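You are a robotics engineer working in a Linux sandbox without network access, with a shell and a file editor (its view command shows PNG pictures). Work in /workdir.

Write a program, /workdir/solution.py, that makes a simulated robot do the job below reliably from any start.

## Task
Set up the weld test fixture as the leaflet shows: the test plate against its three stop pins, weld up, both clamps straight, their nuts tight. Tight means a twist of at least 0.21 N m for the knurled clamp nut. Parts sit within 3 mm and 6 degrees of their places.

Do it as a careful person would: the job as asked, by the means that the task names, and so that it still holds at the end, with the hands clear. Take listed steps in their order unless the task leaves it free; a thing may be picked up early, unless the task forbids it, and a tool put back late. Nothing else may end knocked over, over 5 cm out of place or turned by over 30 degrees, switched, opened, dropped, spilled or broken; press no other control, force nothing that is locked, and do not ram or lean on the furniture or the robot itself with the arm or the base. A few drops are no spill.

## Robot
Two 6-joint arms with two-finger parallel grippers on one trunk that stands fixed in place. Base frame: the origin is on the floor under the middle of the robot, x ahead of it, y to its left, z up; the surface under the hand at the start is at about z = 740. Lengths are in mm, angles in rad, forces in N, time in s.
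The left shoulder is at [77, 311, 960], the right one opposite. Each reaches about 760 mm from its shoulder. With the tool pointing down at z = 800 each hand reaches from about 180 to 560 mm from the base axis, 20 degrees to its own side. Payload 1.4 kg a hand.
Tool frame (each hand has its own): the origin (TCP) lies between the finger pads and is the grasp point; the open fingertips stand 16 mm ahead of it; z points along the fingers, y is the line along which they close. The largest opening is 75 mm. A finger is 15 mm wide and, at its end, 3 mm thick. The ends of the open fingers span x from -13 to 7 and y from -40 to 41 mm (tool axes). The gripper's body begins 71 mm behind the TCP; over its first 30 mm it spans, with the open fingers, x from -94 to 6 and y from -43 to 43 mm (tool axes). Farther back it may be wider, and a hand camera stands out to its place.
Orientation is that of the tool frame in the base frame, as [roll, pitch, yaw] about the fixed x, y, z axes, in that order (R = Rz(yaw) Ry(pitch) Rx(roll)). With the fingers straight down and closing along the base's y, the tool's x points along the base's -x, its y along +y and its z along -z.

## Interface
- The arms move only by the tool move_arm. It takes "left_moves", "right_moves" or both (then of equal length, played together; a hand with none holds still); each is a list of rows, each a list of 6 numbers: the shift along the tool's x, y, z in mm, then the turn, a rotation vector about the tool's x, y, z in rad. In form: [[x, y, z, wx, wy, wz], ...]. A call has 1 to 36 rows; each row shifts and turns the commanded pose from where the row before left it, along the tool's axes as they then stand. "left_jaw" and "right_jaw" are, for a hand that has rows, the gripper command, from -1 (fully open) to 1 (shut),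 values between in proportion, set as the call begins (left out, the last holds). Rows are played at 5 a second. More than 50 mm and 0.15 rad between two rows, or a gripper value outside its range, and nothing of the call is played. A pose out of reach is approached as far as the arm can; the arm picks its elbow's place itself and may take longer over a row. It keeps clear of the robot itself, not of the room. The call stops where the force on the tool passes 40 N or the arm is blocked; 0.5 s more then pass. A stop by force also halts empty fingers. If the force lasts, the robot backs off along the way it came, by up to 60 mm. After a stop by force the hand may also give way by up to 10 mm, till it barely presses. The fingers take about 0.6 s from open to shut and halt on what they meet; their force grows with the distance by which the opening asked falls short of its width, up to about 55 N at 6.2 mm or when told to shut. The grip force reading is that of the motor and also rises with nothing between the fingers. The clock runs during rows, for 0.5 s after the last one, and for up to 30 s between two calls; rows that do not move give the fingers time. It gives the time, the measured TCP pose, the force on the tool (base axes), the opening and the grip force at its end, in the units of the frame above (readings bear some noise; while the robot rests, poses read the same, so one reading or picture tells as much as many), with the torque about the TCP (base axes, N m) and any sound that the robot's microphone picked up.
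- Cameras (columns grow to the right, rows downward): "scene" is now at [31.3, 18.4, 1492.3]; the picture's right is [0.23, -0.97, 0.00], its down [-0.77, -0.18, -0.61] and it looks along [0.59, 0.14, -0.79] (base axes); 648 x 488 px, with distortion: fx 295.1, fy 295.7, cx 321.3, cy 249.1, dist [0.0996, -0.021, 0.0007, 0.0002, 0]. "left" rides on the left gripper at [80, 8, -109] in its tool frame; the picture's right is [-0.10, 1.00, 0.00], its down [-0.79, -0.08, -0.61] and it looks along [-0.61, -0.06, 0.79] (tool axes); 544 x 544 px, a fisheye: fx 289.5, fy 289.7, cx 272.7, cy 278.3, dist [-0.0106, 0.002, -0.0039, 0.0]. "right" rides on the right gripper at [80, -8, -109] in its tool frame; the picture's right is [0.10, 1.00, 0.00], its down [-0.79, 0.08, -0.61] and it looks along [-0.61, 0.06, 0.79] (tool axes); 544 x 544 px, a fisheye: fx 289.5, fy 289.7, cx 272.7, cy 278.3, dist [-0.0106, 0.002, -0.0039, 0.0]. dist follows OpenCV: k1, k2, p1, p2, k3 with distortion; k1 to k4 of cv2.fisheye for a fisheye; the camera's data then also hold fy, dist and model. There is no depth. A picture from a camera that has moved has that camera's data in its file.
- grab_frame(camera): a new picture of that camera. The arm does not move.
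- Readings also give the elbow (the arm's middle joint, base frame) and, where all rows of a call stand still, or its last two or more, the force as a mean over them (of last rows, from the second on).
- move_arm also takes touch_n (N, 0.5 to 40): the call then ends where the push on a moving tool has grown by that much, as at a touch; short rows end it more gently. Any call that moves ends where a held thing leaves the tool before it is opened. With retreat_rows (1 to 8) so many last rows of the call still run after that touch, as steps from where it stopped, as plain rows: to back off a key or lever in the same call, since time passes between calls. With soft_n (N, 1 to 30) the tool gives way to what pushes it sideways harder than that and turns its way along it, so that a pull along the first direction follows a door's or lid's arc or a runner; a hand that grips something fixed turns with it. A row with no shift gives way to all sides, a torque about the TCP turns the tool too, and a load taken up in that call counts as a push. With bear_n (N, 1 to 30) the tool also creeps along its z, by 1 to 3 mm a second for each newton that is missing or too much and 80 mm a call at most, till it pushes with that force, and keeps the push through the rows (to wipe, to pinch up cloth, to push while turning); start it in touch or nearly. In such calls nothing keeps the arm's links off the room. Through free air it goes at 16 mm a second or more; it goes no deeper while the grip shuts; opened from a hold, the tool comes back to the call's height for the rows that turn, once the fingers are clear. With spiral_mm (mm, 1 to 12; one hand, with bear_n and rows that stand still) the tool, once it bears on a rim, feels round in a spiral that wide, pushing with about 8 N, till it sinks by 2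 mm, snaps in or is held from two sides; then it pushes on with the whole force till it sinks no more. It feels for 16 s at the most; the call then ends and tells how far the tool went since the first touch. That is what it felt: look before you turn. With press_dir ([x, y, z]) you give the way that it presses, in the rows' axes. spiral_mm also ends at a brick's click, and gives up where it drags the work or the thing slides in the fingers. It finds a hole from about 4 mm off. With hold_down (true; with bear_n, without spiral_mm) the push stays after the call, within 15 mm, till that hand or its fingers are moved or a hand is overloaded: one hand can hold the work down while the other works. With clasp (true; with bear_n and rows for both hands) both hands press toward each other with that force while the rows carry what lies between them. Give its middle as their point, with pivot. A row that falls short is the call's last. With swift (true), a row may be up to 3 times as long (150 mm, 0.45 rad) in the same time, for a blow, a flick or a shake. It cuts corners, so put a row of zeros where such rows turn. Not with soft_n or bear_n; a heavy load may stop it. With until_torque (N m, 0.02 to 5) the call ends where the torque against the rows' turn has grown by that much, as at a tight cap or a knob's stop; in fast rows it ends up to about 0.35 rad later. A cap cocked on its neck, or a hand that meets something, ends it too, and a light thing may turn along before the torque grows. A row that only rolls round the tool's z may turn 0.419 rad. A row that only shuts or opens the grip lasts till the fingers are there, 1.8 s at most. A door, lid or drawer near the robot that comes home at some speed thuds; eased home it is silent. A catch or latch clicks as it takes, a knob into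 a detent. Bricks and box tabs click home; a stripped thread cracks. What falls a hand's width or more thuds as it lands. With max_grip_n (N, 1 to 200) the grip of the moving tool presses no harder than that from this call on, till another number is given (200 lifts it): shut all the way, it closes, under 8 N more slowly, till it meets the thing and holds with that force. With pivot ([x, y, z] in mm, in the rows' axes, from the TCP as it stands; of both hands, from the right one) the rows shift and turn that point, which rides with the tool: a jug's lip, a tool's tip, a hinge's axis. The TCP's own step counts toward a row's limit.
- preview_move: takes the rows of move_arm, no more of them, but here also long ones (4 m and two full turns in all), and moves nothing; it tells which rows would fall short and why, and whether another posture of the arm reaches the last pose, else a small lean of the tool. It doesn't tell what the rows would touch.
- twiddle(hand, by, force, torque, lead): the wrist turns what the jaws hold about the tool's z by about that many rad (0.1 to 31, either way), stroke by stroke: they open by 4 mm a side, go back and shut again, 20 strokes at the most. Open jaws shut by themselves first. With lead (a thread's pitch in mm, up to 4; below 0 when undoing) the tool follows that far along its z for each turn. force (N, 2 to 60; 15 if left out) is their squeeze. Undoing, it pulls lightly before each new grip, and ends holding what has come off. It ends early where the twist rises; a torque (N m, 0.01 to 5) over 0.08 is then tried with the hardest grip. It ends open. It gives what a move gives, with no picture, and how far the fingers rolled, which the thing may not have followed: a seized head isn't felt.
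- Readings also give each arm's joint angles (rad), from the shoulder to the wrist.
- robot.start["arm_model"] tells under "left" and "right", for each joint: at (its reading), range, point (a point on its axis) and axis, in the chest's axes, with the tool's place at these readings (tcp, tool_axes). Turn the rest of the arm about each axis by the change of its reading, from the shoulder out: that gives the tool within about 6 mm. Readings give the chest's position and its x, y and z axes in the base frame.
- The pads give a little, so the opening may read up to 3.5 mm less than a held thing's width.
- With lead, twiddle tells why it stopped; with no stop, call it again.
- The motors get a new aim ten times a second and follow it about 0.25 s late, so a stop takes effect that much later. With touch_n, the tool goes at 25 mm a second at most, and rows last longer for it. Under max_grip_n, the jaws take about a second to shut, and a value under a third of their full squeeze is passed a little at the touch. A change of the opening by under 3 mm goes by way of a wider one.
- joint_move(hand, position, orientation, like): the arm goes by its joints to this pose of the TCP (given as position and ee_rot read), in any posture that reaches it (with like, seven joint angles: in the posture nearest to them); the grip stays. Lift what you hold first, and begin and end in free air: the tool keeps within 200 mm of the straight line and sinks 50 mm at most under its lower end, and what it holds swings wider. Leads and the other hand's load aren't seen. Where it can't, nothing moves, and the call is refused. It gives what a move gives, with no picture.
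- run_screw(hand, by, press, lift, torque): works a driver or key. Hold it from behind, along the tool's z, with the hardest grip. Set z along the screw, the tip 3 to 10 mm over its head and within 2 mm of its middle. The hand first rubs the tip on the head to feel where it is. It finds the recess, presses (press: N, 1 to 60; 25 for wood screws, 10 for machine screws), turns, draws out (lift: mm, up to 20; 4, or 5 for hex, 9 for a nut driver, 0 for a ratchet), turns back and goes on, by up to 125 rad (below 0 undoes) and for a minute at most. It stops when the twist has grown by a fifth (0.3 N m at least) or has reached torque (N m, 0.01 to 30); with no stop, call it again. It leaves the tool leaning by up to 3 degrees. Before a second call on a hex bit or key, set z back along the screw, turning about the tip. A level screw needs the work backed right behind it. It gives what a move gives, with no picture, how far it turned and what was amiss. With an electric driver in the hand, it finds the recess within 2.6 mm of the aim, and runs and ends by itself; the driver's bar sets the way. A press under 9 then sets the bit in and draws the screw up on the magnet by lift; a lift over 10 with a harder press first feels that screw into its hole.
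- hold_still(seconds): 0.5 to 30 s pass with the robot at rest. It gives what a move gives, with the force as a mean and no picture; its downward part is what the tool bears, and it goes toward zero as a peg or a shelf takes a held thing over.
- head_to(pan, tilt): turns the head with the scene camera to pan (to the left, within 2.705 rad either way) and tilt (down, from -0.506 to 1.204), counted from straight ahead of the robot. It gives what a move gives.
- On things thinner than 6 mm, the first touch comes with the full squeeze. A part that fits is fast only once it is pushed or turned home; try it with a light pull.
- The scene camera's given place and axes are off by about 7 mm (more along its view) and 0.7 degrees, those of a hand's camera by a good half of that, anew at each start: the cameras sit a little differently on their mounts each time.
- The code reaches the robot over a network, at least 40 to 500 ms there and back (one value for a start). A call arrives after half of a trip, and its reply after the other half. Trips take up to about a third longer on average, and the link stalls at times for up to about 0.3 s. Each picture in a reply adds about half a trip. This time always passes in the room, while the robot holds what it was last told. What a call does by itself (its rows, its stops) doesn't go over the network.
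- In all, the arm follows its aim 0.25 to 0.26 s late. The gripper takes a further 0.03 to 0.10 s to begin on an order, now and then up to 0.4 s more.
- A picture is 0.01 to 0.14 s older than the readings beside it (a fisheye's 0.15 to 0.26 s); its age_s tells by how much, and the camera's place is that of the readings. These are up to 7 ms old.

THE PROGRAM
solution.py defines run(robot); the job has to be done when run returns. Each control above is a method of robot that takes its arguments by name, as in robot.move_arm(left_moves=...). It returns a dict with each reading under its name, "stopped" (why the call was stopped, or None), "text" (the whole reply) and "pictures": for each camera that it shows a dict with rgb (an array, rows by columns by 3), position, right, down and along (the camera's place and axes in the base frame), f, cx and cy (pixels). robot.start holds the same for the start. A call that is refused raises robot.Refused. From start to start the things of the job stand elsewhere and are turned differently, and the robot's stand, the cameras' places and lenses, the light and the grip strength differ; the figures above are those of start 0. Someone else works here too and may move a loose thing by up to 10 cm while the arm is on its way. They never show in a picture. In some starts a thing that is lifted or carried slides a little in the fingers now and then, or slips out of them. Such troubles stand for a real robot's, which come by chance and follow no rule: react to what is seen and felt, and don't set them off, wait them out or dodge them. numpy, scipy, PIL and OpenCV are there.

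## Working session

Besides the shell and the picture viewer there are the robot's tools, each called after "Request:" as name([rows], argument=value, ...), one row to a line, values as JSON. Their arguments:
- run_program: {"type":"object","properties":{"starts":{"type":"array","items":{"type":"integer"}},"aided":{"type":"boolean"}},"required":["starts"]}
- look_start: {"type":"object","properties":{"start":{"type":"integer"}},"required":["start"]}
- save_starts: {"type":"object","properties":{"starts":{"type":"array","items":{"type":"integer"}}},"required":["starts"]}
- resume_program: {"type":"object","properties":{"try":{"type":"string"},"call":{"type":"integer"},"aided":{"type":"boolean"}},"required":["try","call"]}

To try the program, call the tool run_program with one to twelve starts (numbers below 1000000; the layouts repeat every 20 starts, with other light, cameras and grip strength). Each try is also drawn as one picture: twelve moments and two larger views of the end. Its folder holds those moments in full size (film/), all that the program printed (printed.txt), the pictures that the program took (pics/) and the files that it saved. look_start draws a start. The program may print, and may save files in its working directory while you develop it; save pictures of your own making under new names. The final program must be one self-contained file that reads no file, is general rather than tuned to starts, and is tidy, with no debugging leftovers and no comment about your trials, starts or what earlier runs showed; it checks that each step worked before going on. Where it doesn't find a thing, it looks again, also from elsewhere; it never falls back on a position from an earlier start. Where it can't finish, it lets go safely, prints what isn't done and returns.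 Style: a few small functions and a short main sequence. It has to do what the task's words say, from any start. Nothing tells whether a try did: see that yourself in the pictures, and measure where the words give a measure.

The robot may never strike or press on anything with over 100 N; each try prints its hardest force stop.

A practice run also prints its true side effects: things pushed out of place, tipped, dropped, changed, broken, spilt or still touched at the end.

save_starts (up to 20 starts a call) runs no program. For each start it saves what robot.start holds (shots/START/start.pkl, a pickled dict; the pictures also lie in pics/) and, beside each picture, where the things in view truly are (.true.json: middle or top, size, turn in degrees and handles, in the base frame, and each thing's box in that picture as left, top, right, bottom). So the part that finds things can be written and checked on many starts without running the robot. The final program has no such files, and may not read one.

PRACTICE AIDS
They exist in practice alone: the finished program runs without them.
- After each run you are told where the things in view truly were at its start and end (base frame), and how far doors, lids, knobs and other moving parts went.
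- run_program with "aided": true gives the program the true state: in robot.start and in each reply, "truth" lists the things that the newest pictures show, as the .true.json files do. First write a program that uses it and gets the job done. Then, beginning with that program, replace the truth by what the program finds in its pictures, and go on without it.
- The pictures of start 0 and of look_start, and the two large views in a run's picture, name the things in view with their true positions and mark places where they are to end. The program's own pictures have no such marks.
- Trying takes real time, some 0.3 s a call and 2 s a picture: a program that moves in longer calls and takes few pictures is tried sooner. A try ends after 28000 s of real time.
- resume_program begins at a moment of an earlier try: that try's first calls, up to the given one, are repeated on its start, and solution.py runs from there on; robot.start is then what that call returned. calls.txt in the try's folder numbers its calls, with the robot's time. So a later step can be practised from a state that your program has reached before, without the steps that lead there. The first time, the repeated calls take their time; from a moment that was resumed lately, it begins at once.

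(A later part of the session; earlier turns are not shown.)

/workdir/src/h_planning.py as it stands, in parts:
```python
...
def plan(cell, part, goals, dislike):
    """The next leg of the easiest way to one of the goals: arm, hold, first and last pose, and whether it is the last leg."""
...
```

View /workdir/tmp/a.png

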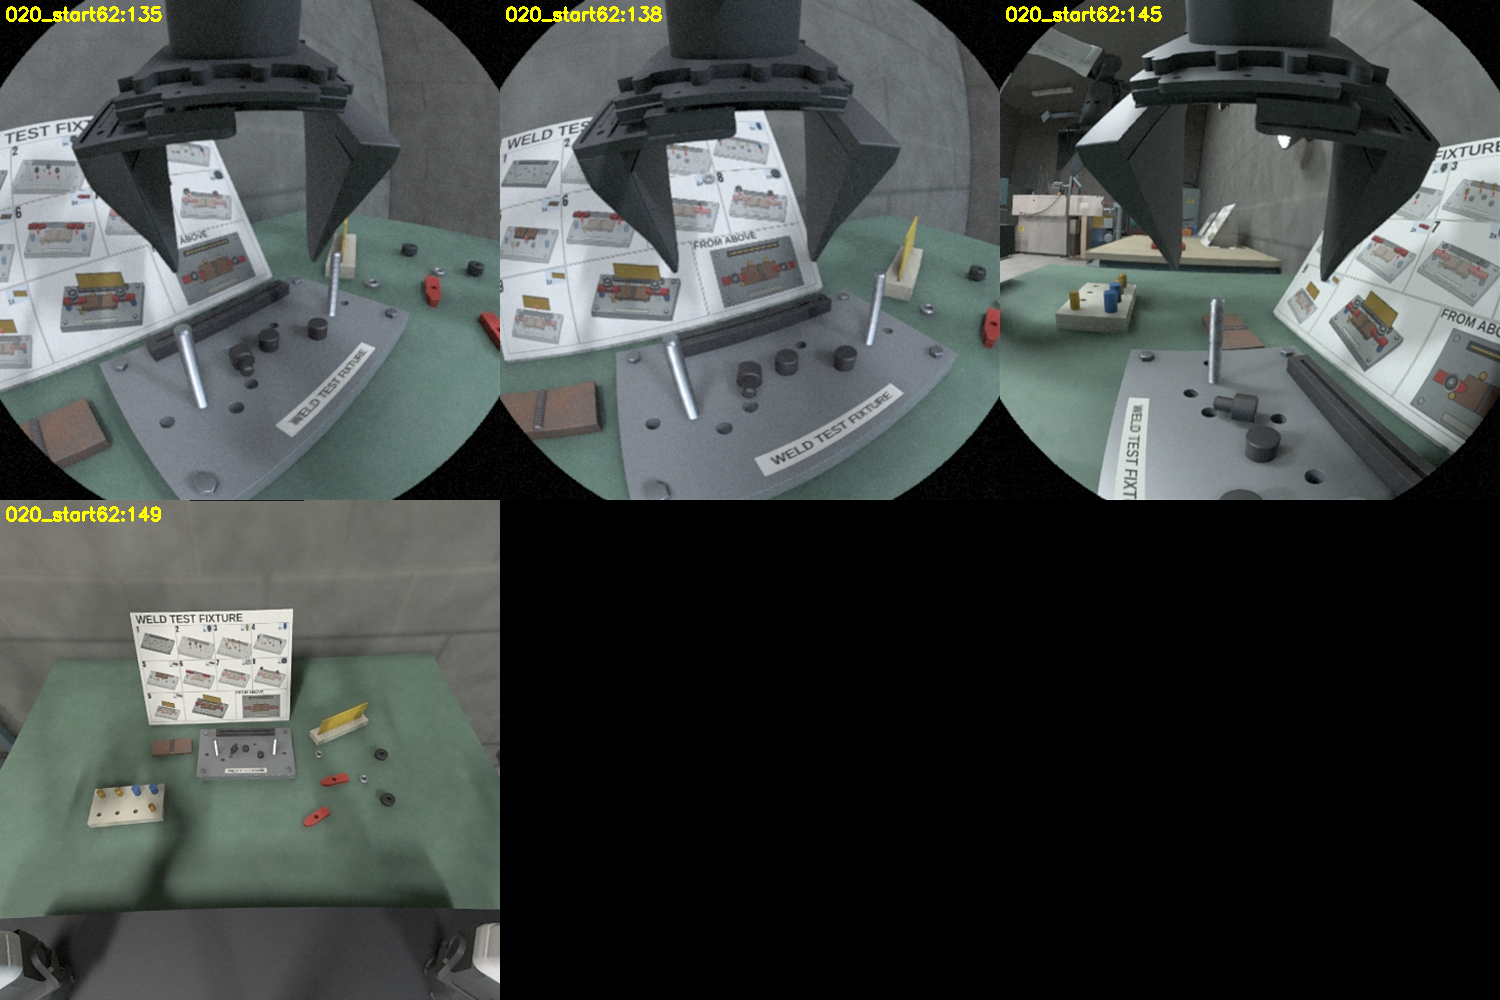

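```bash
cd /workdir && grep -c "pin down" runs/*/log.txt | grep -v ":0"; ls tmp/*.py; cat dev/drop.py; cat dev/sub.py
```

```text
runs/011_start10/log.txt:7
runs/011_start11/log.txt:14
runs/011_start12/log.txt:8
runs/011_start14/log.txt:8
runs/011_start16/log.txt:6
runs/011_start17/log.txt:4
runs/011_start18/log.txt:11
runs/011_start21/log.txt:11
runs/011_start22/log.txt:16
runs/011_start23/log.txt:10
runs/011_start29/log.txt:7
runs/011_start8/log.txt:7
runs/012_start30/log.txt:1
runs/012_start31/log.txt:4
runs/012_start35/log.txt:2
runs/012_start37/log.txt:5
runs/012_start43/log.txt:3
runs/018_start20/log.txt:1
runs/018_start25/log.txt:1
runs/018_start26/log.txt:1
runs/018_start35/log.txt:1
runs/018_start36/log.txt:1
runs/018_start39/log.txt:1
runs/018_start41/log.txt:1
runs/018_start44/log.txt:1
runs/018_start49/log.txt:1
runs/020_start60/log.txt:3
runs/020_start61/log.txt:2
runs/020_start62/log.txt:8
runs/020_start64/log.txt:1
runs/020_start65/log.txt:3
runs/020_start66/log.txt:2
runs/020_start67/log.txt:2
runs/020_start69/log.txt:1
runs/020_start76/log.txt:3
runs/020_start78/log.txt:1
runs/020_start79/log.txt:2
tmp/ba.py
tmp/board.py
tmp/calls.py
tmp/cmd.py
tmp/col.py
tmp/e1.py
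tmp/e2.py
tmp/e3.py
tmp/e4.py
tmp/e5.py
tmp/e6.py
tmp/e7.py
tmp/exp1.py
tmp/exp2.py
tmp/exp_play.py
tmp/fing.py
tmp/fing2.py
tmp/fx.py
tmp/g.py
tmp/kin.py
tmp/looks.py
tmp/op.py
tmp/pal.py
tmp/parts.py
tmp/play.py
tmp/play2.py
tmp/play3.py
tmp/play4.py
tmp/reach.py
tmp/reach2.py
tmp/refine.py
tmp/t1.py
tmp/t2.py
tmp/t3.py
tmp/t4.py
tmp/t5.py
tmp/t6.py
tmp/t7.py
tmp/t8.py
tmp/tfind.py
tmp/tlost.py
tmp/track.py
tmp/ts.py
tmp/tsurvey.py
tmp/wide.py
# practice only: lets go of carried parts now and then
import sys as _sys
DROP = dict(button=.45, pin=.35, post=.4, plate=.6, clamp=.5, washer=.5, nut=.5, shield=.5)
def inject(robot, name, k):
    if name != 'move_arm': return
    f, names, arm = _sys._getframe(), [], None
    while f:
        names.append(f.f_code.co_name)
        if names[-1] == 'play': arm = f.f_locals['self']
        f = f.f_back
    if 'follow' not in names or not arm.held or 'put_aside' in names: return
    rng = _D.setdefault('rng', np.random.default_rng(int(abs(sum(robot.start['left_position']) + sum(robot.start['right_ft_force'])) * 100)))
    first = id(arm.held) not in _D.setdefault('carried', set()); _D['carried'].add(id(arm.held))
    if rng.random() > DROP[arm.held.kind] * first: return
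    key, jaw = arm.side + '_moves', arm.side + '_jaw'; rows = k[key]; i = int(rng.integers(1, max(len(rows) - 2, 2)))
    robot.move_arm(**{key: rows[:i]})
    r0 = robot.move_arm(**{key: rows[i:i + 3], jaw: float(np.clip(1 - (arm.opening + 6) / 37.5, -1, 1))})
    reply = robot.move_arm(**{key: [STILL] * 4, jaw: 1.})
    _D['n'] += 2; note('INJECT', arm.held.kind, i, len(rows), reply[arm.side + '_position'], reply[arm.side + '_grip_width'])
    return dict(reply, stopped='injected', extra=2)
def sub(f,a,b):
    f='/workdir/src/'+f.removesuffix('.py')+'.py' if '/' not in f else f
    s=open(f).read(); assert s.count(a)==1,(f,a,s.count(a)); open(f,'w').write(s.replace(a,b))
def between(f,a,b,new):
    "replace from the start of a up to the start of b"
    f='/workdir/src/'+f.removesuffix('.py')+'.py' if '/' not in f else f
    s=open(f).read(); assert s.count(a)==1,(f,a,s.count(a)); i=s.index(a); j=s.index(b,i+len(a)) if b else len(s); open(f,'w').write(s[:i]+new+s[j:])
```

```bash
cd /workdir && ./lg 020_start79 276 300 "presence|short|CHECKP"; echo; ./lg 020_start67 905 925 "presence|short|CHECKP"; echo; ./lg 020_start65 425 550 | head -90
```

```text
277   look left 0.60/148 [ 0.3 -0.1 -0.6 -0.1  0.1  0. ]
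278   look right 0.73/179 [ 0.  0.  0.  0. -0.  0.]
278   refit post 0.90/76 [ 0.8 -0.8 -0.1 -0.   0.  -0. ] [615.6 153.  761.9]
278   RESULT post [ 0.8 -0.8 -0.1 -0.   0.  -0. ]
278 STEP plate [ 0.  0. 14.]
278   dislodge square inf rough 4.1 left [696 270 746] h-54 t51 67.91305539802124
279   travel left [691.8 276.3 824.2] top 857 merit 2.6
282   look left False [0. 0. 0. 0. 0. 0.]
282   refit plate 0.79/109 [ 8.7  4.3 -0.5  0.   0.  -0.5] [705.  274.3 739.5]
282   travel left [700.5 280.6 776.2] top 825 merit 0.2
283 STOPPED stopped in row 7 (left hand): the force on the tool passed its limit at 40 N (the readings are from after the stop); the commanded pose is now the measured on
283 TROUBLE the left arm was stopped on its way ['do_step', 'set_plate', 'bring', 'dislodge', 'grip', 'travel']
285 STOPPED stopped in row 4 (left hand): the force on the tool passed its limit at 40 N (the readings are from after the stop); the commanded pose is now the measured on
285   travel left [260. 460. 990.] top 990 merit 8.0
286   travel right [ 260. -460.  990.] top 990 merit 10.0
290   travel left [644.4 274.3 865.4] top 989 merit 10.0
293   look left 0.68/49 [ 0.7 -0.5  1.  -0.  -0.   0. ]
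293   refit plate 0.87/103 [-4.8 -2.3 -0.3  0.   0.  -0.6] [700.2 272.  739.2]
293   dislodge square inf rough 5.1 left [700 272 746] h-49 t51 73.80127023069667
293   travel left [695.2 277.9 823.4] top 867 merit 10.0
296   look left 0.75/115 [-2.5 -1.5 -0.   0.  -0.  -0.1]
296   refit plate 0.77/106 [-0.1 -0.6  0.6  0.  -0.   0.2] [700.1 271.4 739.8]
296   travel left [695.  277.2 776.4] top 823 merit 4.0
299   look left 0.71/67 [-0.8 -0.3  0.7 -0.   0.  -0.1]
299   refit plate 0.67/87 [ 0.1 -0.6  0.3  0.   0.  -0.1] [700.2 270.8 740.1]

905   look right 0.66/166 [ 0.  0. -0.  0. -0. -0.]
905   refit plate 0.56/138 [-2.4  0.2  0.  -0.   0.  -1.4] [564.9  -1.1 776. ]
905   after plate [ 0.8 -0.7 -0.  -0.   0.  -2.3]
906   look left 0.83/158 [-0. -0.  0. -0. -0. -0.]
907   look right 0.64/161 [-0.  0. -0. -0.  0. -0.]
907   refit clamp 0.88/95 [-2.   0.2  0.   0.   0.   1.9] [566.3 -77.7 788. ]
907   after clamp [ 0.6  0.6 -0.   0.   0.   0.9]
907   RESULT nut [ 0.2  0.3 -0.5 -0.  -0.  -0. ]
907 STEP shield [70.6  0.   0. ]
907   shield plan 5.1 turn -7 [ 623 -335  806] h67 t66
908   travel right [ 618.8 -344.9  881.3] top 881 merit 0.6
911   look right 0.80/62 [ 0.5  0.8  0.4 -0.1  0.  -0.1]
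911   refit stand 0.35/25 [-7.8  2.4  0.7  0.  -0.   6.2] [ 640.3 -280.1  762.7]
911   refit shield 0.66/20 [-8.   3.2  0.   0.  -2.2  6.1] [ 640.2 -279.3  748. ]
911   travel right [ 617.5 -344.5  842.3] top 876 merit 2.3
914   look right 0.80/54 [-1.8  0.2 -0.1 -0.1  0.1  0.2]
914   refit stand 0.54/35 [ 2.6 -0.4  0.7 -0.  -0.   0.4] [ 650.8 -282.9  762.7]
914   refit shield 0.96/22 [ 0.3 -0.1  0.  -0.3 -0.2  0. ] [ 643.  -279.8  748.7]
917   at grasp [ 1.1 -0.1 -0.6  0.1 -0.2 -0.4] [ 2.4 -1.1 -0.1]
918 STOPPED stopped in row 3 (right hand): the force on the tool passed its limit at 40 N (the readings are from after the stop); the commanded pose is now the measured o
918   closed [ 5.8  0.2 -2.6  0.7 -2.6  0.2] [-4.   0.8 -0.4] 2.3
919   DRAG [-10.   0.   0.] [-8.5 -0.8] [ 8.3 -2.8 -0.5]
920   lean [ 0.   0.  13.   0.2 -8.   0. ]
920   travel right [626.6 -67.9 860.6] top 880 merit 4.0
921   watch 4 113
921   travel left [565.1  55.2 908.9] top 922 merit 10.0
924   look left 0.58/93 [ 1.3  1.7 -0.1  0.1 -0.2  0.1]
925   look right 0.55/63 [-1.4  1.4 -0.9 -0.   0.1  0.1]
925   measure shield 1.5 0 0 0.66/63 [ 0.3 -4.1  0.4 -1.5 -0.4 -0.4]

426   refit plate 0.55/96 [ 2.7 -0.6 -0.   0.  -0.  -1.8] [562.2  81.6 776. ]
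426   refit plate 0.56/98 [ 2.7 -0.5 -0.   0.  -0.  -1.8] [562.2  81.6 776. ]
426   refit plate 0.57/98 [ 2.7 -0.2  0.   0.  -0.  -0.1] [562.2  81.6 776. ]
426   gaps [-1.6 -3.3  0.2] [ 2.7 -0.6 -0.   0.  -0.  -1.8]
426   RESULT plate [ 2.7 -0.6 -0.   0.  -0.  -1.8]
426 STEP clamp [ 0. 78. 26.]
426   freedom 5.0
426   plan clamp left take 0.7 on 4.2 direct 5.0 from [ 520 -127  744] h-67 t42 to [560 160 792] h58 t42 True
431   refit clamp 0.75/77 [-0.5 -3.4 -1.2  0.   0.   0.4] [ 519.6 -130.1  738.8]
434   refit clamp 0.81/74 [ 0.8  0.3 -0.2 -0.   0.   0.2] [ 520.3 -129.9  738.5]
436   at grasp [-0.5 -0.2  1.  -0.2 -0.2 -0.2] [-11.1   8.8   2.8]
437   closed [-0.4 -0.1  0.8 -0.3 -0.1  0.2] [-3.8  2.2  0.8] 21.3
444   measure clamp 1.5 0 0 0.78/61 [-0.4 -0.9  1.6 -0.4  0.2  0. ]
448   measure clamp 0.7 0 0 0.77/58 [ 0.  -0.1  0.   0.  -0.   0. ]
448   hover [-2.  -3.6 42.3 -0.7  0.2  0.2] [ 0.5 -0.1 -1.8]
449   down [ 0.5  0.9 40.6  0.1 -0.6  0.1] [0. 0.] [ 6.7 -5.7  6.2]
454   measure clamp 0.7 0 0 0.75/57 [-0.1 -0.1  0.  -0.  -0.   0. ]
454   hover [-1.4 -2.1 42.2 -0.3  0.2 -0. ] [-1.   0.8 -2.2]
455   down [-0.4  1.  39.8  0.4 -0.3 -0. ] [-0.3 -0.4] [-5.7  0.   5.8]
460   measure clamp 0.7 0 0 0.77/57 [ 0.1  0.1 -0.   0.  -0.   0. ]
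460   hover [-2.1 -0.6 41.7 -0.4  0.2 -0.2] [-1.3 -0.3 -1.9]
461   down [ 0.4  1.8 40.2  0.6 -0.2 -0.1] [ 1.3 -0.8] [ 1.7 -2.3  6.7]
466   measure clamp 0.7 0 0 0.79/59 [-0.1 -0.1  0.  -0.   0.  -0. ]
466   hover [-2.2 -2.5 42.9  0.1  0.2 -0.4] [-2.6  1.9 -1.6]
467   down [ 0.8  1.4 40.2  0.4 -0.4 -0.1] [0.6 0.2] [ 1.5 -2.   6.6]
472   measure clamp 0.7 0 0 0.77/57 [-0.   0.1  0.   0.  -0.   0. ]
472   hover [-0.3 -1.8 41.6 -0.3  0.3 -0.3] [-0.1 -0.1 -1.8]
473   down [-1.4  1.2 40.6  0.4 -0.3 -0.2] [-1.1 -0.4] [ 3.5 -3.9  7.2]
478   measure clamp 0.7 0 0 0.78/58 [ 0.  -0.1 -0.   0.1 -0.1  0.1]
478   hover [ 0.7  0.8 42.4 -0.4 -0.   0. ] [-3.7  1.7 -0.9]
479   down [-0.9  1.4 40.3  0.9 -0.5  0.1] [-1.1 -2.1] [-0.6 -1.5  6.7]
484   measure clamp 0.7 0 0 0.75/57 [ 0.1  0.2 -0.   0.1 -0.1  0. ]
484   hover [-1.5  1.  40.9 -0.1 -0.1 -0.1] [ 0.  -0.4 -1.1]
485   down [-1.   0.4 40.1  1.1 -0.3 -0.1] [ 0.5 -2.9] [-4.   1.3  5.5]
490   measure clamp 0.7 0 0 0.73/55 [ 0.1  0.2 -0.1  0.  -0.   0. ]
490   hover [-3.6  0.3 40.8 -0.   0.  -0.3] [-0.1 -0.8 -2.3]
491   down [ 1.3  0.9 40.   0.6 -0.1 -0.2] [ 2.7 -1.7] [-4.7  1.   6.4]
496   measure clamp 0.7 0 0 0.77/58 [ 0.1  0.1  0.   0.1 -0.1 -0. ]
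496   hover [-3.2 -1.5 40.8 -0.   0.3 -0.2] [ 4.4 -2.3 -1.4]
497   down [ 0.7  1.5 40.1  0.4 -0.1 -0. ] [1.9 0.1] [-0.3 -1.2  6.9]
502   measure clamp 0.7 0 0 0.81/61 [-0.1 -0.2  0.  -0.1  0.1 -0. ]
502   hover [-0.4 -3.5 42.6 -0.5  0.3 -0.1] [ 3.4 -1.5 -1.3]
503   down [ 0.1  1.7 40.   0.3 -0.6 -0.1] [-0.1  0.6] [-4.1  0.4  6.3]
508   measure clamp 0.7 0 0 0.79/60 [-0.  -0.1  0.   0.  -0.   0. ]
508   hover [ 0.7 -1.4 41.3 -0.2  0.2 -0.1] [ 2.9 -2.4 -1.8]
509   down [-1.4  1.5 40.3  0.5 -0.6 -0. ] [-1.8 -0.7] [ 3.  -2.   6.3]
514   measure clamp 0.7 0 0 0.77/58 [ 0.  -0.1  0.  -0.  -0.  -0. ]
514   hover [ 1.   0.1 43.1 -0.2 -0.1 -0.2] [-4.4  1.9 -0.3]
515   down [-0.9 -0.2 40.2  1.  -0.5 -0.2] [-1.9 -2.8] [-11.2   4.4   4.5]
520   measure clamp 0.7 0 0 0.78/59 [ 0.1  0.2 -0.1  0.1 -0.1  0. ]
520   hover [-0.1  3.4 43.2 -0.2  0.2  0.1] [-1.7  1.  -1. ]
521   down [-0.8 -0.3 40.9  1.1 -0.  -0.1] [-0.3 -4.2] [ 6.8 -3.7  6. ]
526   measure clamp 0.7 0 0 0.76/57 [-0.1 -0.   0.  -0.  -0.   0. ]
526   hover [-2.9  2.5 41.2 -0.2  0.2 -0.1] [ 4.2 -1.9 -1.4]
527   down [ 0.1  0.1 39.8  1.   0.2 -0.1] [ 1.8 -3.8] [-9.4  4.2  3. ]
528 TROUBLE the clamp does not go in ['do_step', 'set_clamp', 'mate']
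531   set down [ 3.  -1.1  0.1 -0.1 -0.4  0.2] [-1.8  1.8  8.3]
540   find clamp [('0.57', array([304.,   1.])), ('0.57', array([304.,   1.]))]
548   pin down clamp 0.64 [304.5   0.5 746.5] [  0.2  -0.1 100. ]
548   FOUND [303.9   1.9 740.5] [  0.2  -0.1 100. ]
548   plan clamp left take 0.5 on 4.2 direct 4.7 from [304   2 745] h-69 t39 to [560 160 792] h58 t39 True
```

```bash
cd /workdir && export OMP_NUM_THREADS=1 OPENBLAS_NUM_THREADS=1; ./lg 020_start65 548 750 "travel|measure| look|find nut|MOVED nut|presence|short|CHECKP|hover" | head -70; ./lg 020_start65 438 456 "zzz"; rm -f tmp/a.png; time python3 dev/replay.py 020_start65 446 454 all
```

```text
548   pin down clamp 0.64 [304.5   0.5 746.5] [  0.2  -0.1 100. ]
548   FOUND [303.9   1.9 740.5] [  0.2  -0.1 100. ]
548   plan clamp left take 0.5 on 4.2 direct 4.7 from [304   2 745] h-69 t39 to [560 160 792] h58 t39 True
552   refit clamp 0.72/76 [ 0.8 -1.4 -1.   0.   0.   0.1] [304.7   0.5 739.5]
555   refit clamp 0.91/85 [-0.2 -0.2  0.2  0.   0.   0.2] [304.5   0.3 739.7]
557   at grasp [ 0.2  0.5  0.7 -0.1 -0.5 -0.2] [-0.9  0.4  2.2]
558   closed [ 0.7 -0.1  0.9 -0.1 -0.3 -0.2] [-2.2  2.5  4.3] 21.0
560   watch 174 14
569   down [-0.4  2.1 40.2  0.7 -0.2  0. ] [0. 0.] [-0.3 -1.6  7.8]
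575   down [-1.   0.6 40.4  0.4  0.   0. ] [ 0.2 -1.1] [-0.4 -1.4  6.2]
581   down [ 0.6 -0.2 35.   0.1  0.2 -0. ] [ 2.  -1.3] [-0.3  0.6 -0.7]
582   home [0.  0.3 0.2 0.1 0.3 0.1] [-1.5  0.7  0.6]
587   refit clamp 0.75/80 [ 0.3 -0.6  0.  -0.   0.  -0.4] [559.9 159.6 788. ]
587   refit clamp 0.17/20 [ 0.5 -1.6  0.  -0.  -0.  -6. ] [560.  158.6 788. ]
587   clamp [  0.3  -0.6   0.   -0.   -0.  -32.4]
587   push clamp left 9.0 mm cost 1.2 [-9  1 -5] h-5 t48
590   watch 106 33
599   pushed [ 6.9 -1.7 -1.7  0.4  1.3  0.1] [-7.4  1.9  3.6]
603   refit clamp 0.80/94 [ 1.1  0.3 -0.  -0.   0.  13.8] [560.7 160.6 788. ]
603   refit clamp 0.81/95 [ 1.2  0.4 -0.  -0.   0.  -5.7] [560.7 160.6 788. ]
603   clamp [ 1.2  0.4 -0.  -0.   0.  -5.7]
603   push clamp left 1.6 mm cost 1.3 [-10   2  -5] h-15 t45
606   watch 166 40
616   pushed [ 1.2  0.2 -1.4  0.2  0.7  0.1] [-4.3  0.2  0.9]
620   refit clamp 0.75/104 [ 1.1  0.1 -0.   0.   0.   4.8] [560.7 160.3 788. ]
620   refit clamp 0.74/103 [ 1.1  0.1 -0.  -0.   0.   1. ] [560.7 160.3 788. ]
620   clamp [ 1.1  0.1 -0.  -0.   0.   0.9]
620   RESULT clamp [ 1.1  0.1 -0.  -0.   0.   0.9]
620 STEP clamp [  0. -78.  26.]
620   plan clamp left take 0.6 on 2.3 direct 2.9 from [411 -17 744] h-60 t42 to [560   4 793] h-74 t42 True
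626   refit clamp 0.68/70 [ 0.2 -3.1 -0.7  0.   0.  -0.3] [411.5 -20.2 739.3]
629   refit clamp 0.81/72 [0.1 0.2 0.2 0.  0.  0. ] [411.6 -20.1 739.5]
631   at grasp [ 0.   0.4  0.5  0.1 -0.2  0.1] [ 2.4 -0.5  2.5]
632   closed [-0.7  0.1 -0.1 -0.   0.  -0. ] [-0.8  1.1  2.9] 21.3
640   find washer [('0.07', array([ 578., -145.]))]
642   find washer [('0.17', array([ 576., -145.]))]
642   MOVED washer [-0.8 -1.2  0.   0.  -0.  -0. ]
647   find clamp [('0.39', array([333., -49.]))]
656   pin down clamp 0.74 [333.6 -49.2 746.4] [  0.4  -0.9 100. ]
656   FOUND [332.3 -48.5 740.4] [  0.4  -0.9 100. ]
656   plan clamp left take 0.9 on 2.4 direct 3.3 from [332 -49 745] h-26 t39 to [560   4 793] h-70 t39 True
660   refit clamp 0.74/79 [ 0.4 -0.7 -0.5 -0.1 -0.1  0. ] [332.7 -49.2 739.9]
663   refit clamp 0.72/69 [ 0.4 -0.5 -0.1 -0.2 -0.2  0.2] [333.1 -49.6 739.8]
665   at grasp [-0.4  0.2  0.2  0.1  0.  -0. ] [-0.6  0.1  2.1]
666   closed [-0.3 -0.3  0.3 -0.  -0.  -0.2] [-1.3  1.9  1.7] 21.0
668   watch 40 88
677   down [-1.   1.  33.2  0.3  0.3  0.2] [0. 0.] [-3.8  2.4 -0.4]
678   home [-1.3  1.2 -0.3  0.3  0.4  0.1] [-4.4  2.5  4.2]
683   refit clamp 0.80/113 [-0.1  0.6  0.   0.   0.  -0.4] [559.5   4.8 788. ]
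683   refit clamp 0.77/109 [-0.   0.7 -0.   0.   0.  19.1] [559.5   4.9 788. ]
683   clamp [-0.1  0.6  0.   0.   0.  19.6]
683   push clamp right 5.8 mm cost 0.9 [-9 -3 -6] h21 t51
687   watch 166 41
697   pushed [ 4.7  1.9 -2.4 -0.   0.7  0.3] [-5.  -2.   2.5]
701   refit clamp 0.79/102 [ 0.8 -0.4 -0.  -0.   0.  -7.9] [560.4   3.9 788. ]
701   refit clamp 0.77/100 [ 0.9 -0.4 -0.  -0.   0.   3.3] [560.4   3.9 788. ]
701   clamp [ 0.8 -0.4 -0.  -0.   0.   3.4]
701   push clamp right 0.8 mm cost 1.2 [-9 -3 -5] h25 t48
703   watch 169 41
712   pushed [ 0.7 -0.1 -1.9  0.   0.4 -0. ] [-6.1 -3.1  0.5]
716   refit clamp 0.85/107 [ 0.8 -0.4 -0.   0.   0.  -1. ] [560.3   3.9 788. ]
716   refit clamp 0.85/107 [ 0.8 -0.4 -0.   0.   0.   0.6] [560.3   3.9 788. ]
716   clamp [ 0.8 -0.4 -0.   0.   0.   0.6]
716   RESULT clamp [ 0.8 -0.4 -0.   0.   0.   0.6]
716 STEP washer [ 0. 78. 38.]
716   plan washer left take 0.8 on 1.1 direct 2.0 from [ 431 -162  743] h-48 t39 to [560 160 803] h-18 t39 True
722   refit washer 0.66/53 [-1.9 -0.3  0.8 -0.  -0.   0. ] [ 429.5 -162.4  740.8]
725   refit washer 0.67/52 [ 1.8  0.1 -1.1  0.   0.  -0. ] [ 431.3 -162.3  739.7]
728   at grasp [ 0.6 -0.9  0.9 -0.3 -0.1  0. ] [-3.   3.4  1.5]
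729   closed [ 0.6 -0.9  1.  -0.3 -0.1  0. ] [-1.3  0.9  0.9] 21.7
438   travel left [556.9 155.2 857.1] top 920 merit 4.0
440   watch 174 14
440   travel right [ 532.9  -92.7 1006.2] top 1006 merit 10.0
443   look right 0.78/147 [ 0.4 -1.2 -0.1 -0.  -0.1 -0. ]
444   look left 0.76/161 [-1.3 -1.8 -0.7  0.1  0.  -0.1]
444   measure clamp 1.5 0 0 0.78/61 [-0.4 -0.9  1.6 -0.4  0.2  0. ]
447   look right 0.78/142 [ 0.1 -0.1  0.   0.   0.   0. ]
448   look left 0.79/157 [-0.2 -0.7 -0.4  0.  -0.  -0. ]
448   measure clamp 0.7 0 0 0.77/58 [ 0.  -0.1  0.   0.  -0.   0. ]
448   hover [-2.  -3.6 42.3 -0.7  0.2  0.2] [ 0.5 -0.1 -1.8]
449   down [ 0.5  0.9 40.6  0.1 -0.6  0.1] [0. 0.] [ 6.7 -5.7  6.2]
453   look right 0.76/138 [ 0. -0. -0.  0.  0.  0.]
454   look left 0.80/154 [-0.4 -0.8 -0.4  0.   0.  -0.1]
454   measure clamp 0.7 0 0 0.75/57 [-0.1 -0.1  0.  -0.  -0.   0. ]
454   hover [-1.4 -2.1 42.2 -0.3  0.2 -0. ] [-1.   0.8 -2.2]
455   down [-0.4  1.  39.8  0.4 -0.3 -0. ] [-0.3 -0.4] [-5.7  0.   5.8]
real	1m36.790s
user	1m29.866s
sys	0m0.750s
```

View /workdir/tmp/a.png

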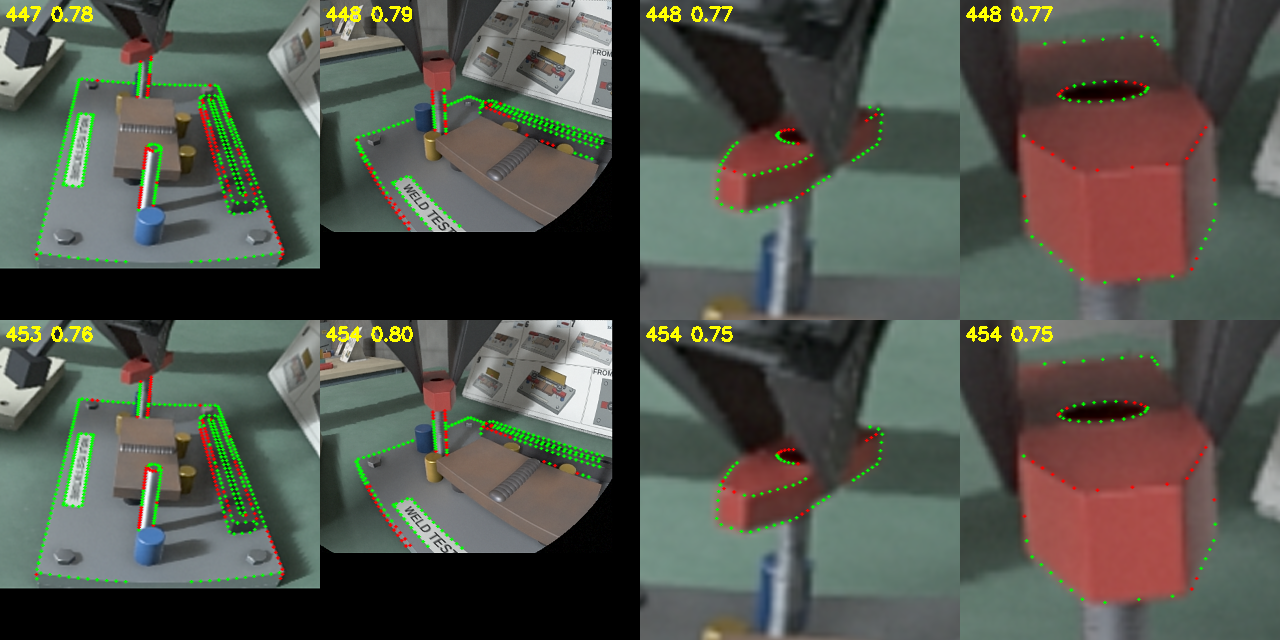

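```bash
cd /workdir && cat > tmp/m1.py <<'E'
import glob,re,numpy as np,collections,sys
np.set_printoptions(suppress=True,precision=1,linewidth=200)
A=collections.defaultdict(list); D=collections.defaultdict(list)
for f in sorted(glob.glob('runs/%s*/log.txt'%(sys.argv[1] if len(sys.argv)>1 else '0[12][0-9]'))):
    step=None;n=0
    for l in open(f):
        if ' STEP ' in l: step=re.sub(r'\s+',' ',l.split('STEP')[1].strip())
        if '  plan ' in l: side=l.split()[3]; n=0
        if '  hover ' in l: hv=np.array(re.findall(r'\[(.*?)\]',l)[0].split(),float)
        if '  down ' in l:
            n+=1; v=np.array(re.findall(r'\[(.*?)\]',l)[0].split(),float); D[step,side].append([*v[:3],0,*hv[:3]])
        if '  home ' in l: A[step,side].append(n); D[step,side][-1][3]=1
        if 'does not go in' in l: A[step,side].append(99)
for k in sorted(A):
    d=np.array(D[k]); ok=d[:,3]>0
    print(k,sorted(A[k])[::-1][:8],len(A[k]),'ok',d[ok,:2].mean(0),d[ok,:2].std(0),'miss',d[~ok,:2].mean(0) if (~ok).any() else '', 'hover',d[:,4:].mean(0),d[:,4:].std(0))
E
python3 tmp/m1.py
```

```text
('button [ -9. -40. 0.]', 'left') [6, 4, 2, 2, 1, 1, 1, 1] 41 ok [ 0.  -0.1] [0.5 0.5] miss [ 2.7 -1.9] hover [-0.9  0.4 15.7] [1.  1.5 1.4]
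('button [ -9. -40. 0.]', 'right') [11, 10, 4, 2] 4 ok [ 0.2 -1.1] [0.7 0.6] miss [ 1.2 -0.4] hover [ 1.2 -1.9 15.5] [1.3 1.2 1. ]
('button [-9. 40. 0.]', 'left') [2, 2, 2, 1, 1, 1, 1, 1] 25 ok [ 0.3 -0. ] [0.5 0.5] miss [ 3.8 -1.5] hover [-1.  -0.3 14.8] [0.9 0.7 1.3]
('button [-9. 40. 0.]', 'right') [3, 2, 1, 1, 1, 1, 1, 1] 14 ok [-0.4 -0.2] [0.6 0.4] miss [1.3 0.8] hover [-0.2 -0.7 15.1] [0.9 0.8 1.8]
('button [12. 0. 0.]', 'left') [3, 1, 1, 1, 1, 1, 1, 1] 38 ok [ 0.1 -0.2] [0.4 0.4] miss [ 2.8 -0.5] hover [-1.4  0.6 14.1] [1.  0.8 1.7]
('button [12. 0. 0.]', 'right') [1, 1, 1] 3 ok [-0.4 -1.4] [1.3 1.4] miss  hover [-1.  -0.8 14.2] [0.5 0.6 1.3]
('clamp [ 0. -78. 26.]', 'left') [2, 2, 1, 1, 1, 1, 1, 1] 14 ok [-0.5  0.3] [0.7 0.6] miss [-0.2 -1.8] hover [-1.7  1.6 42.2] [1.1 1.1 1.6]
('clamp [ 0. -78. 26.]', 'right') [99, 10, 10, 8, 3, 3, 2, 2] 16 ok [-0.5 -0.1] [1.2 0.9] miss [-0.4  1.3] hover [-1.8 -0.8 42.3] [2.3 1.7 1.3]
('clamp [ 0. 78. 26.]', 'left') [99, 9, 4, 3, 3, 2, 2, 2] 20 ok [-0.2  0.4] [1.  0.9] miss [-0.4 -0. ] hover [-1.2 -0.3 42.4] [1.7 2.3 1.7]
('clamp [ 0. 78. 26.]', 'right') [1, 1, 1, 1, 1, 1, 1, 1] 10 ok [-0.2 -1. ] [1.3 0.6] miss  hover [-0.7 -2.5 41.2] [1.  1.2 0.3]
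('nut [ 0. -78. 46.]', 'right') [1, 1, 1, 1, 1, 1, 1, 1] 26 ok [-0.4 -0.2] [0.6 0.6] miss  hover [-1.9 -0.7 12.9] [1.1 0.6 0.9]
('nut [ 0. 78. 46.]', 'left') [1, 1, 1, 1, 1, 1, 1, 1] 8 ok [0.  0.1] [0.2 0.2] miss  hover [-2.2  0.7 14. ] [0.4 0.9 1.5]
('nut [ 0. 78. 46.]', 'right') [1, 1, 1, 1, 1, 1, 1, 1] 19 ok [-0.7 -0.4] [0.6 0.5] miss  hover [-1.9 -0.9 12.5] [1.1 0.6 1. ]
('pin [ 32.3 -26. 0. ]', 'left') [5, 4, 3, 3, 2, 2, 2, 1] 42 ok [ 0.2 -0.1] [0.5 0.4] miss [ 2.4 -2. ] hover [-1.   0.4 15.1] [1.3 1.2 1.6]
('pin [-19. 62.3 0. ]', 'left') [1, 1, 1, 1, 1, 1, 1, 1] 20 ok [0.5 0.3] [0.5 0.5] miss  hover [-1.1  0.9 15.1] [0.8 0.8 1. ]
('pin [-19. 62.3 0. ]', 'right') [5, 3, 2, 1, 1, 1, 1, 1] 18 ok [-0.2  0. ] [0.7 0.4] miss [3.8 1.6] hover [-0.4 -0.9 15. ] [1.2 1.  1.5]
('pin [32.3 26. 0. ]', 'left') [2, 2, 2, 1, 1, 1, 1, 1] 36 ok [0.4 0. ] [0.4 0.4] miss [ 1.9 -1.7] hover [-0.7 -0.  15. ] [1.2 0.9 1.6]
('pin [32.3 26. 0. ]', 'right') [1] 1 ok [0.2 0.1] [0. 0.] miss  hover [-0.1 -0.1 14.4] [0. 0. 0.]
('post [ 0. -106. 0.]', 'left') [2, 1, 1, 1, 1, 1, 1, 1] 12 ok [ 0.3 -0.1] [0.5 0.3] miss [2.4 2.5] hover [-1.   0.6 14.6] [0.9 1.  2. ]
('post [ 0. -106. 0.]', 'right') [4, 4, 3, 3, 2, 2, 2, 2] 26 ok [-0.8  0.1] [0.8 0.7] miss [4.3 2.4] hover [-0.2 -0.7 14.2] [1.8 1.4 1.4]
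('post [ 0. 106. 0.]', 'left') [3, 3, 2, 2, 2, 1, 1, 1] 35 ok [-0.2 -0.3] [0.6 0.5] miss [ 4.8 -1.7] hover [-0.9  1.  14.9] [1.4 1.  1.4]
('washer [ 0. -78. 38.]', 'left') [1] 1 ok [0.  0.1] [0. 0.] miss  hover [-1.9  1.  30.2] [0. 0. 0.]
('washer [ 0. -78. 38.]', 'right') [2, 2, 2, 1, 1, 1, 1, 1] 26 ok [-0.1 -0.2] [0.8 0.5] miss [5.  2.2] hover [ 0.   0.4 30.5] [2.6 1.  1.3]
('washer [ 0. 78. 38.]', 'left') [1, 1, 1, 1, 1, 1, 1, 1] 15 ok [ 0.3 -0.3] [0.5 0.4] miss  hover [-1.   0.2 30.9] [0.9 0.6 1.4]
('washer [ 0. 78. 38.]', 'right') [2, 1, 1, 1, 1, 1, 1, 1] 13 ok [ 0.  -0.3] [0.3 0.4] miss [-0.4  0.2] hover [-0.6 -0.4 30.6] [1.  1.1 1.8]
```

```bash
cd /workdir; cat > tmp/m2.py <<'E'
import glob,re
for f in sorted(glob.glob('runs/0[12][0-9]*/log.txt')):
    for l in open(f):
        if ' STEP ' in l: step=l.strip()
        if '  plan ' in l: plan=l.strip(); n=0
        if '  down ' in l: n+=1
        if ('  home ' in l or 'does not go in' in l) and n>=5: print(f,n,step,'|',plan[plan.index('to'):],l.split()[0])
E
python3 tmp/m2.py
```

```text
runs/010_start4/log.txt 10 520 STEP clamp [  0. -78.  26.] | to [557 -91 793] h90 t42 True 599
runs/010_start5/log.txt 6 61 STEP button [ -9. -40.   0.] | ton left take 0.6 on 0.5 direct 1.2 from [382 253 767] h-21 t39 to [569  68 767] h-47 t39 True 116
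runs/011_start21/log.txt 5 233 STEP pin [-19.   62.3   0. ] | to [563 160 772] h18 t57 True 286
runs/011_start21/log.txt 14 638 STEP clamp [  0. -78.  26.] | to [582   4 792] h86 t57 True 780
runs/011_start23/log.txt 10 56 STEP button [ -9. -40.   0.] | ton right take 1.8 on 8.8 direct 10.5 from [390   0 744] h0 t51 to [575  -3 772] h-24 t39 True 287
runs/011_start23/log.txt 11 56 STEP button [ -9. -40.   0.] | ton right take 1.8 on 8.8 direct 10.5 from [390   0 744] h0 t51 to [575  -3 772] h-24 t39 True 294
runs/012_start28/log.txt 10 469 STEP clamp [  0. -78.  26.] | to [565 -68 792] h90 t36 True 546
runs/020_start61/log.txt 9 415 STEP clamp [ 0. 78. 26.] | to [571 173 792] h90 t3 True 490
runs/020_start65/log.txt 14 426 STEP clamp [ 0. 78. 26.] | to [560 160 792] h58 t42 True 528
runs/020_start69/log.txt 5 144 STEP pin [ 32.3 -26.    0. ] | to [653 -21 771] h-35 t48 True 197
runs/020_start78/log.txt 8 459 STEP clamp [  0. -78.  26.] | to [566 -74 792] h78 t30 True 522
```

```bash
cd /workdir && ./lg 020_start61 415 500 "travel| look|presence|short|CHECKP" | cut -c1-130; ./lg 020_start78 459 530 "travel| look|presence|short|CHECKP|measure"| cut -c1-130;  ./lg 020_start69 160 200 "travel| look|presence|short|CHECKP"| cut -c1-130
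```

```text
415   refit plate 0.66/150 [ 0.7 -0.5 -0.   0.   0.  -1.2] [571.8  97.3 776. ]
415   refit plate 0.66/149 [ 0.7  0.7  0.   0.   0.  -1.2] [571.8  97.3 776. ]
415   refit plate 0.66/150 [ 0.1  0.6  0.   0.   0.  -0.8] [571.8  97.3 776. ]
415   gaps [ 0.1 -0.9  0.4] [ 0.7 -0.5 -0.   0.   0.  -1.2]
415   RESULT plate [ 0.7 -0.5 -0.   0.   0.  -1.2]
415 STEP clamp [ 0. 78. 26.]
415   plan clamp left take 2.1 on 2.9 direct 5.0 from [462  -8 744] h-103 t3 to [571 173 792] h90 t3 True
420   refit clamp 0.81/77 [ 0.1 -1.5 -0.4 -0.  -0.  -0.2] [461.3 -12.6 739.6]
423   refit clamp 0.86/86 [-0.  -0.1 -0.1 -0.   0.   0.3] [461.3 -12.7 739.5]
426   at grasp [-0.2 -0.4  1.5 -0.5 -0.4 -0.1] [ 2.4 -2.4  0. ]
427   closed [ 0.2 -0.4  2.1 -0.4 -0.4 -0.1] [-3.1  2.5  0. ] 21.4
430   watch 40 38
436   measure clamp 1.5 0 0 0.72/93 [-0.3 -2.3  0.5  0.   0.3 -0.3]
440   measure clamp 0.7 0 0 0.70/90 [ 0.  -0.1  0.   0.   0.  -0. ]
440   hover [-2.9 -1.7 43.7 -0.1 -0.2 -0.1] [-1.1 -0.6 -2.5]
441   down [-1.3 -2.3 39.4 -0.8 -0.2 -0. ] [0. 0.] [ 7.4 -1.3  6.9]
446   measure clamp 0.7 0 0 0.70/87 [-0.   0.   0.1 -0.2  0.  -0. ]
446   hover [-0.9 -2.4 45.7 -0.5 -0.3 -0. ] [-6.5  0.7 -1.4]
447   down [-1.2 -1.5 39.7 -1.1  0.3 -0.2] [0.6 1.2] [ 7.9 -1.1  9.4]
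452   measure clamp 0.7 0 0 0.71/90 [-0.   0.  -0.2  0.1  0.  -0. ]
452   hover [-3.9 -3.1 42.4 -0.2 -0.1 -0.2] [ 4.7  0.1 -1.7]
453   down [ 0.5 -0.6 39.4 -0.5  0.1 -0.2] [2.5 1.7] [ 4.4 -1.3  4.4]
458   measure clamp 0.7 0 0 0.70/88 [ 0.  -0.1  0.2 -0.2  0.  -0. ]
458   hover [-3.7 -5.3 43.2 -0.7  0.2 -0.3] [ 6.2 -1.4 -2. ]
459   down [-0.3  1.  39.1 -0.7  0.3 -0.2] [1.7 3.2] [-11.9   1.8   3.6]
464   measure clamp 0.7 0 0 0.70/89 [ 0.  -0.   0.1  0.1  0.  -0. ]
464   hover [-3.6 -4.4 43.4 -0.1  0.1 -0.6] [ 7.5 -0.1 -2. ]
465   down [-0.1  0.7 39.7 -0.4 -0.2 -0. ] [0.2 2.8] [ 8.5 -1.3  6.2]
470   measure clamp 0.7 0 0 0.69/88 [-0.   0.   0.   0.2  0.  -0. ]
470   hover [-1.5 -3.4 45.9 -0.2 -0.6 -0.1] [-4.5  2.  -2. ]
471   down [-0.8 -1.1 39.7 -0.5  0.2 -0.1] [0.1 1.1] [-4.6  1.1  5.3]
476   measure clamp 0.7 0 0 0.71/91 [ 0.   0.  -0.1 -0.   0.  -0. ]
476   hover [-1.8 -3.3 47.3 -0.4 -0.2 -0.2] [-6.7  1.6 -2.2]
477   down [ 0.8 -1.6 39.7 -0.5  0.1 -0.2] [1.6 0.6] [ 5.7 -0.3  6.8]
482   measure clamp 0.7 0 0 0.73/94 [ 0. -0.  0.  0.  0. -0.]
482   hover [-4.8 -4.2 46.1 -0.1  0.1 -0.3] [-7.   1.9 -1.9]
483   down [ 1.   0.3 39.7 -0.2  0.4 -0. ] [3.6 2. ] [-8.3  1.5  5.2]
488   measure clamp 0.7 0 0 0.71/91 [-0.  -0.  -0.  -0.1  0.1 -0. ]
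488   hover [-5.9 -5.8 43.  -0.1  0.5 -0.3] [ 6.6 -1.3 -0.9]
489   down [ 2.6  2.6 33.8 -0.   0.1 -0.1] [2.8 3.9] [ 6.9 -2.4 -1.8]
490   home [ 0.8 -0.3 -0.1 -0.2 -0.2 -0.1] [11.7 -1.2  1.5]
495   refit clamp 0.83/129 [-0.4 -0.4  0.  -0.   0.   0.4] [570.4 175.4 788. ]
495   refit clamp 0.83/129 [-0.4 -0.4  0.  -0.   0.   0.4] [570.4 175.4 788. ]
495   clamp [-0.4 -0.4  0.  -0.   0.   0.4]
495   RESULT clamp [-0.4 -0.4  0.  -0.   0.   0.4]
495 STEP clamp [  0. -78.  26.]
495   plan clamp left take 0.8 on 1.9 direct 2.7 from [393 -34 744] h-80 t36 to [572  20 792] h-82 t36 True
459   refit clamp 0.75/106 [ 1.  -0.4 -0.   0.   0.  -1.5] [567.9  81.9 788. ]
459   refit clamp 0.75/106 [ 1.  -0.4 -0.   0.   0.   0.9] [567.9  81.9 788. ]
459   clamp [ 1.  -0.4 -0.  -0.   0.   0.9]
459   RESULT clamp [ 1.  -0.4 -0.  -0.   0.   0.9]
459 STEP clamp [  0. -78.  26.]
459   freedom 5.0
459   plan clamp right take 3.2 on 2.2 direct 5.4 from [ 539 -214  744] h105 t30 to [566 -74 792] h78 t30 True
463   refit clamp 0.86/75 [ 0.8  0.6 -1.   0.  -0.  -0.8] [ 539.6 -212.7  739. ]
466   refit clamp 0.98/84 [ 0.2  0.1  1.1  0.   0.  -0.1] [ 539.9 -212.7  740.1]
468   at grasp [ 1.  -0.1 -0.8 -0.1 -0.   0. ] [-6.2 -0.6  1.6]
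469   closed [ 1.4 -0.1 -0.7 -0.1 -0.1  0.2] [-0.2 -0.1  0.8] 21.3
471   watch 0 63
478   hover [-3.  -1.3 41.  -0.1  1.   0.2] [6.5 1.9 0.5]
479   down [-1.5  1.  39.6  0.6  0.2 -0. ] [0. 0.] [6.9 1.1 9.7]
484   hover [-1.7 -1.7 43.4  0.   0.2 -0. ] [-4.4 -1.5 -1.7]
485   down [-0.1 -0.3 39.7  0.2 -0.3 -0.1] [ 0.7 -0.5] [6.1 0.  8.3]
490   hover [-3.6 -0.1 43.1  0.1  0.1  0.1] [-5.6 -1.1 -1.6]
491   down [-0.8  1.2 39.9  0.5  0.2  0.2] [ 2.2 -0.4] [2.  0.3 8.1]
496   hover [-4.5 -0.6 42.  -0.   0.   0.1] [-4.1 -1.1 -1.2]
497   down [-1.2  1.1 39.6  0.1  0.4  0.1] [1.8 0.7] [-7.6 -2.5  4.6]
502   hover [-2.3 -2.4 41.6 -0.4  0.5  0.1] [ 6.2  1.5 -1.1]
503   down [-0.7  0.1 39.6 -0.3  0.1 -0.2] [0.5 0.2] [ 7.7 -0.1  8. ]
508   hover [-1.9 -0.3 42.  -0.3  0.3  0. ] [ 4.2  1.5 -0.9]
509   down [-0.6 -0.1 39.4  0.4 -0.1  0. ] [ 0.4 -1.4] [-4.8 -1.9  5.4]
514   hover [-3.5  1.7 43.7 -0.2  0.1  0. ] [-6.2 -2.  -1.9]
515   down [-1.4  0.1 39.9  0.6  0.2 -0.1] [ 1.9 -2. ] [5.9 1.1 8.8]
520   hover [-7.6 -0.1 42.   0.2  0.2  0.1] [ 1.9 -0.7 -1.3]
521   down [ 1.7  0.4 34.1  0.2  0.3  0.2] [ 4.1 -0.8] [-7.1 -1.6 -2.3]
522   home [ 0.2  1.5 -0.2  0.2 -0.5  0. ] [5.6 1.8 3. ]
527   refit clamp 0.87/112 [-0.4 -0.1  0.   0.   0.  -0.2] [566.1 -73.9 788. ]
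527   refit clamp 0.88/112 [ -0.5  -0.2   0.    0.    0.  -12.2] [566.  -73.9 788. ]
527   clamp [ -0.5  -0.2   0.    0.    0.  -12.2]
527   push clamp right 7.9 mm cost 0.6 [-10   0  -5] h5 t45
530   watch 0 49
163   measure pin 1.5 0 0 0.85/47 [-0.  -0.1 -0.   0.8  1.1 -0. ]
167   measure pin 0.7 0 0 0.72/33 [-0.3  0.1  0.7 -0.1 -0.1 -0. ]
167   hover [-0.8  0.6 12.9  0.3  0.5  0.2] [ 5.6 -4.5 -0.9]
168   down [1.  0.2 9.8 0.1 0.1 0.3] [0. 0.] [ 6.3 -2.9  4.7]
169   home [0.3 0.  6.6 0.  0.2 0.1] [-14.8   7.5  13.8]
174   measure pin 0.7 0 0 0.84/40 [ 0.1 -0.2 -0.3 -0.   0.1  0. ]
174   hover [ 1.1 -0.3 14.1 -0.1  0.3  0.1] [ 4.  -2.9 -1.5]
175   down [ 0.5 -0.9  9.3 -0.1  0.   0.1] [-0.5 -0.1] [ 5.5 -1.8  4.4]
176   home [ 0.2 -1.   6.8 -0.1  0.  -0. ] [-1.5  2.3 14.1]
181   measure pin 0.7 0 0 0.74/34 [-0.2  0.2  0.2 -0.   0.  -0. ]
181   hover [-2.   0.5 13.3  0.   0.3 -0.1] [ 5.8 -3.2 -1.5]
182   down [ 0.3 -0.   8.7  0.   0.2 -0.1] [0.8 0.2] [-7.5  3.9  5.8]
183   home [ 0.1 -0.6  6.6  0.   0.2 -0.1] [-7.5  5.3 13.1]
188   measure pin 0.7 0 0 0.80/39 [ 0.  -0.1 -0.2 -0.1 -0.1  0. ]
188   hover [ 1.9 -3.  16.6 -0.3  0.  -0.1] [-4.5  2.5  0.3]
189   down [ 0.7 -0.8  9.4 -0.4  0.1 -0.1] [0.1 1.6] [-11.8   6.5   5.6]
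190   home [ 0.9 -1.3  7.6 -0.3  0.1  0.1] [-1.5  1.9 15.2]
195   measure pin 0.7 0 0 0.79/36 [ 0.1 -0.1 -1.   0.   0.1 -0. ]
195   hover [ 0.7 -1.7 11.3 -0.1  0.4  0.1] [ 5.4 -3.2 -1.5]
196   down [-0.8 -0.3  5.8 -0.3 -0.1 -0.2] [-1.6  1.5] [ 4.1 -3.   0.3]
197   home [ 0.5 -0.4 -2.6 -0.1  0.1 -0. ] [-12.6   7.5   3.7]
```

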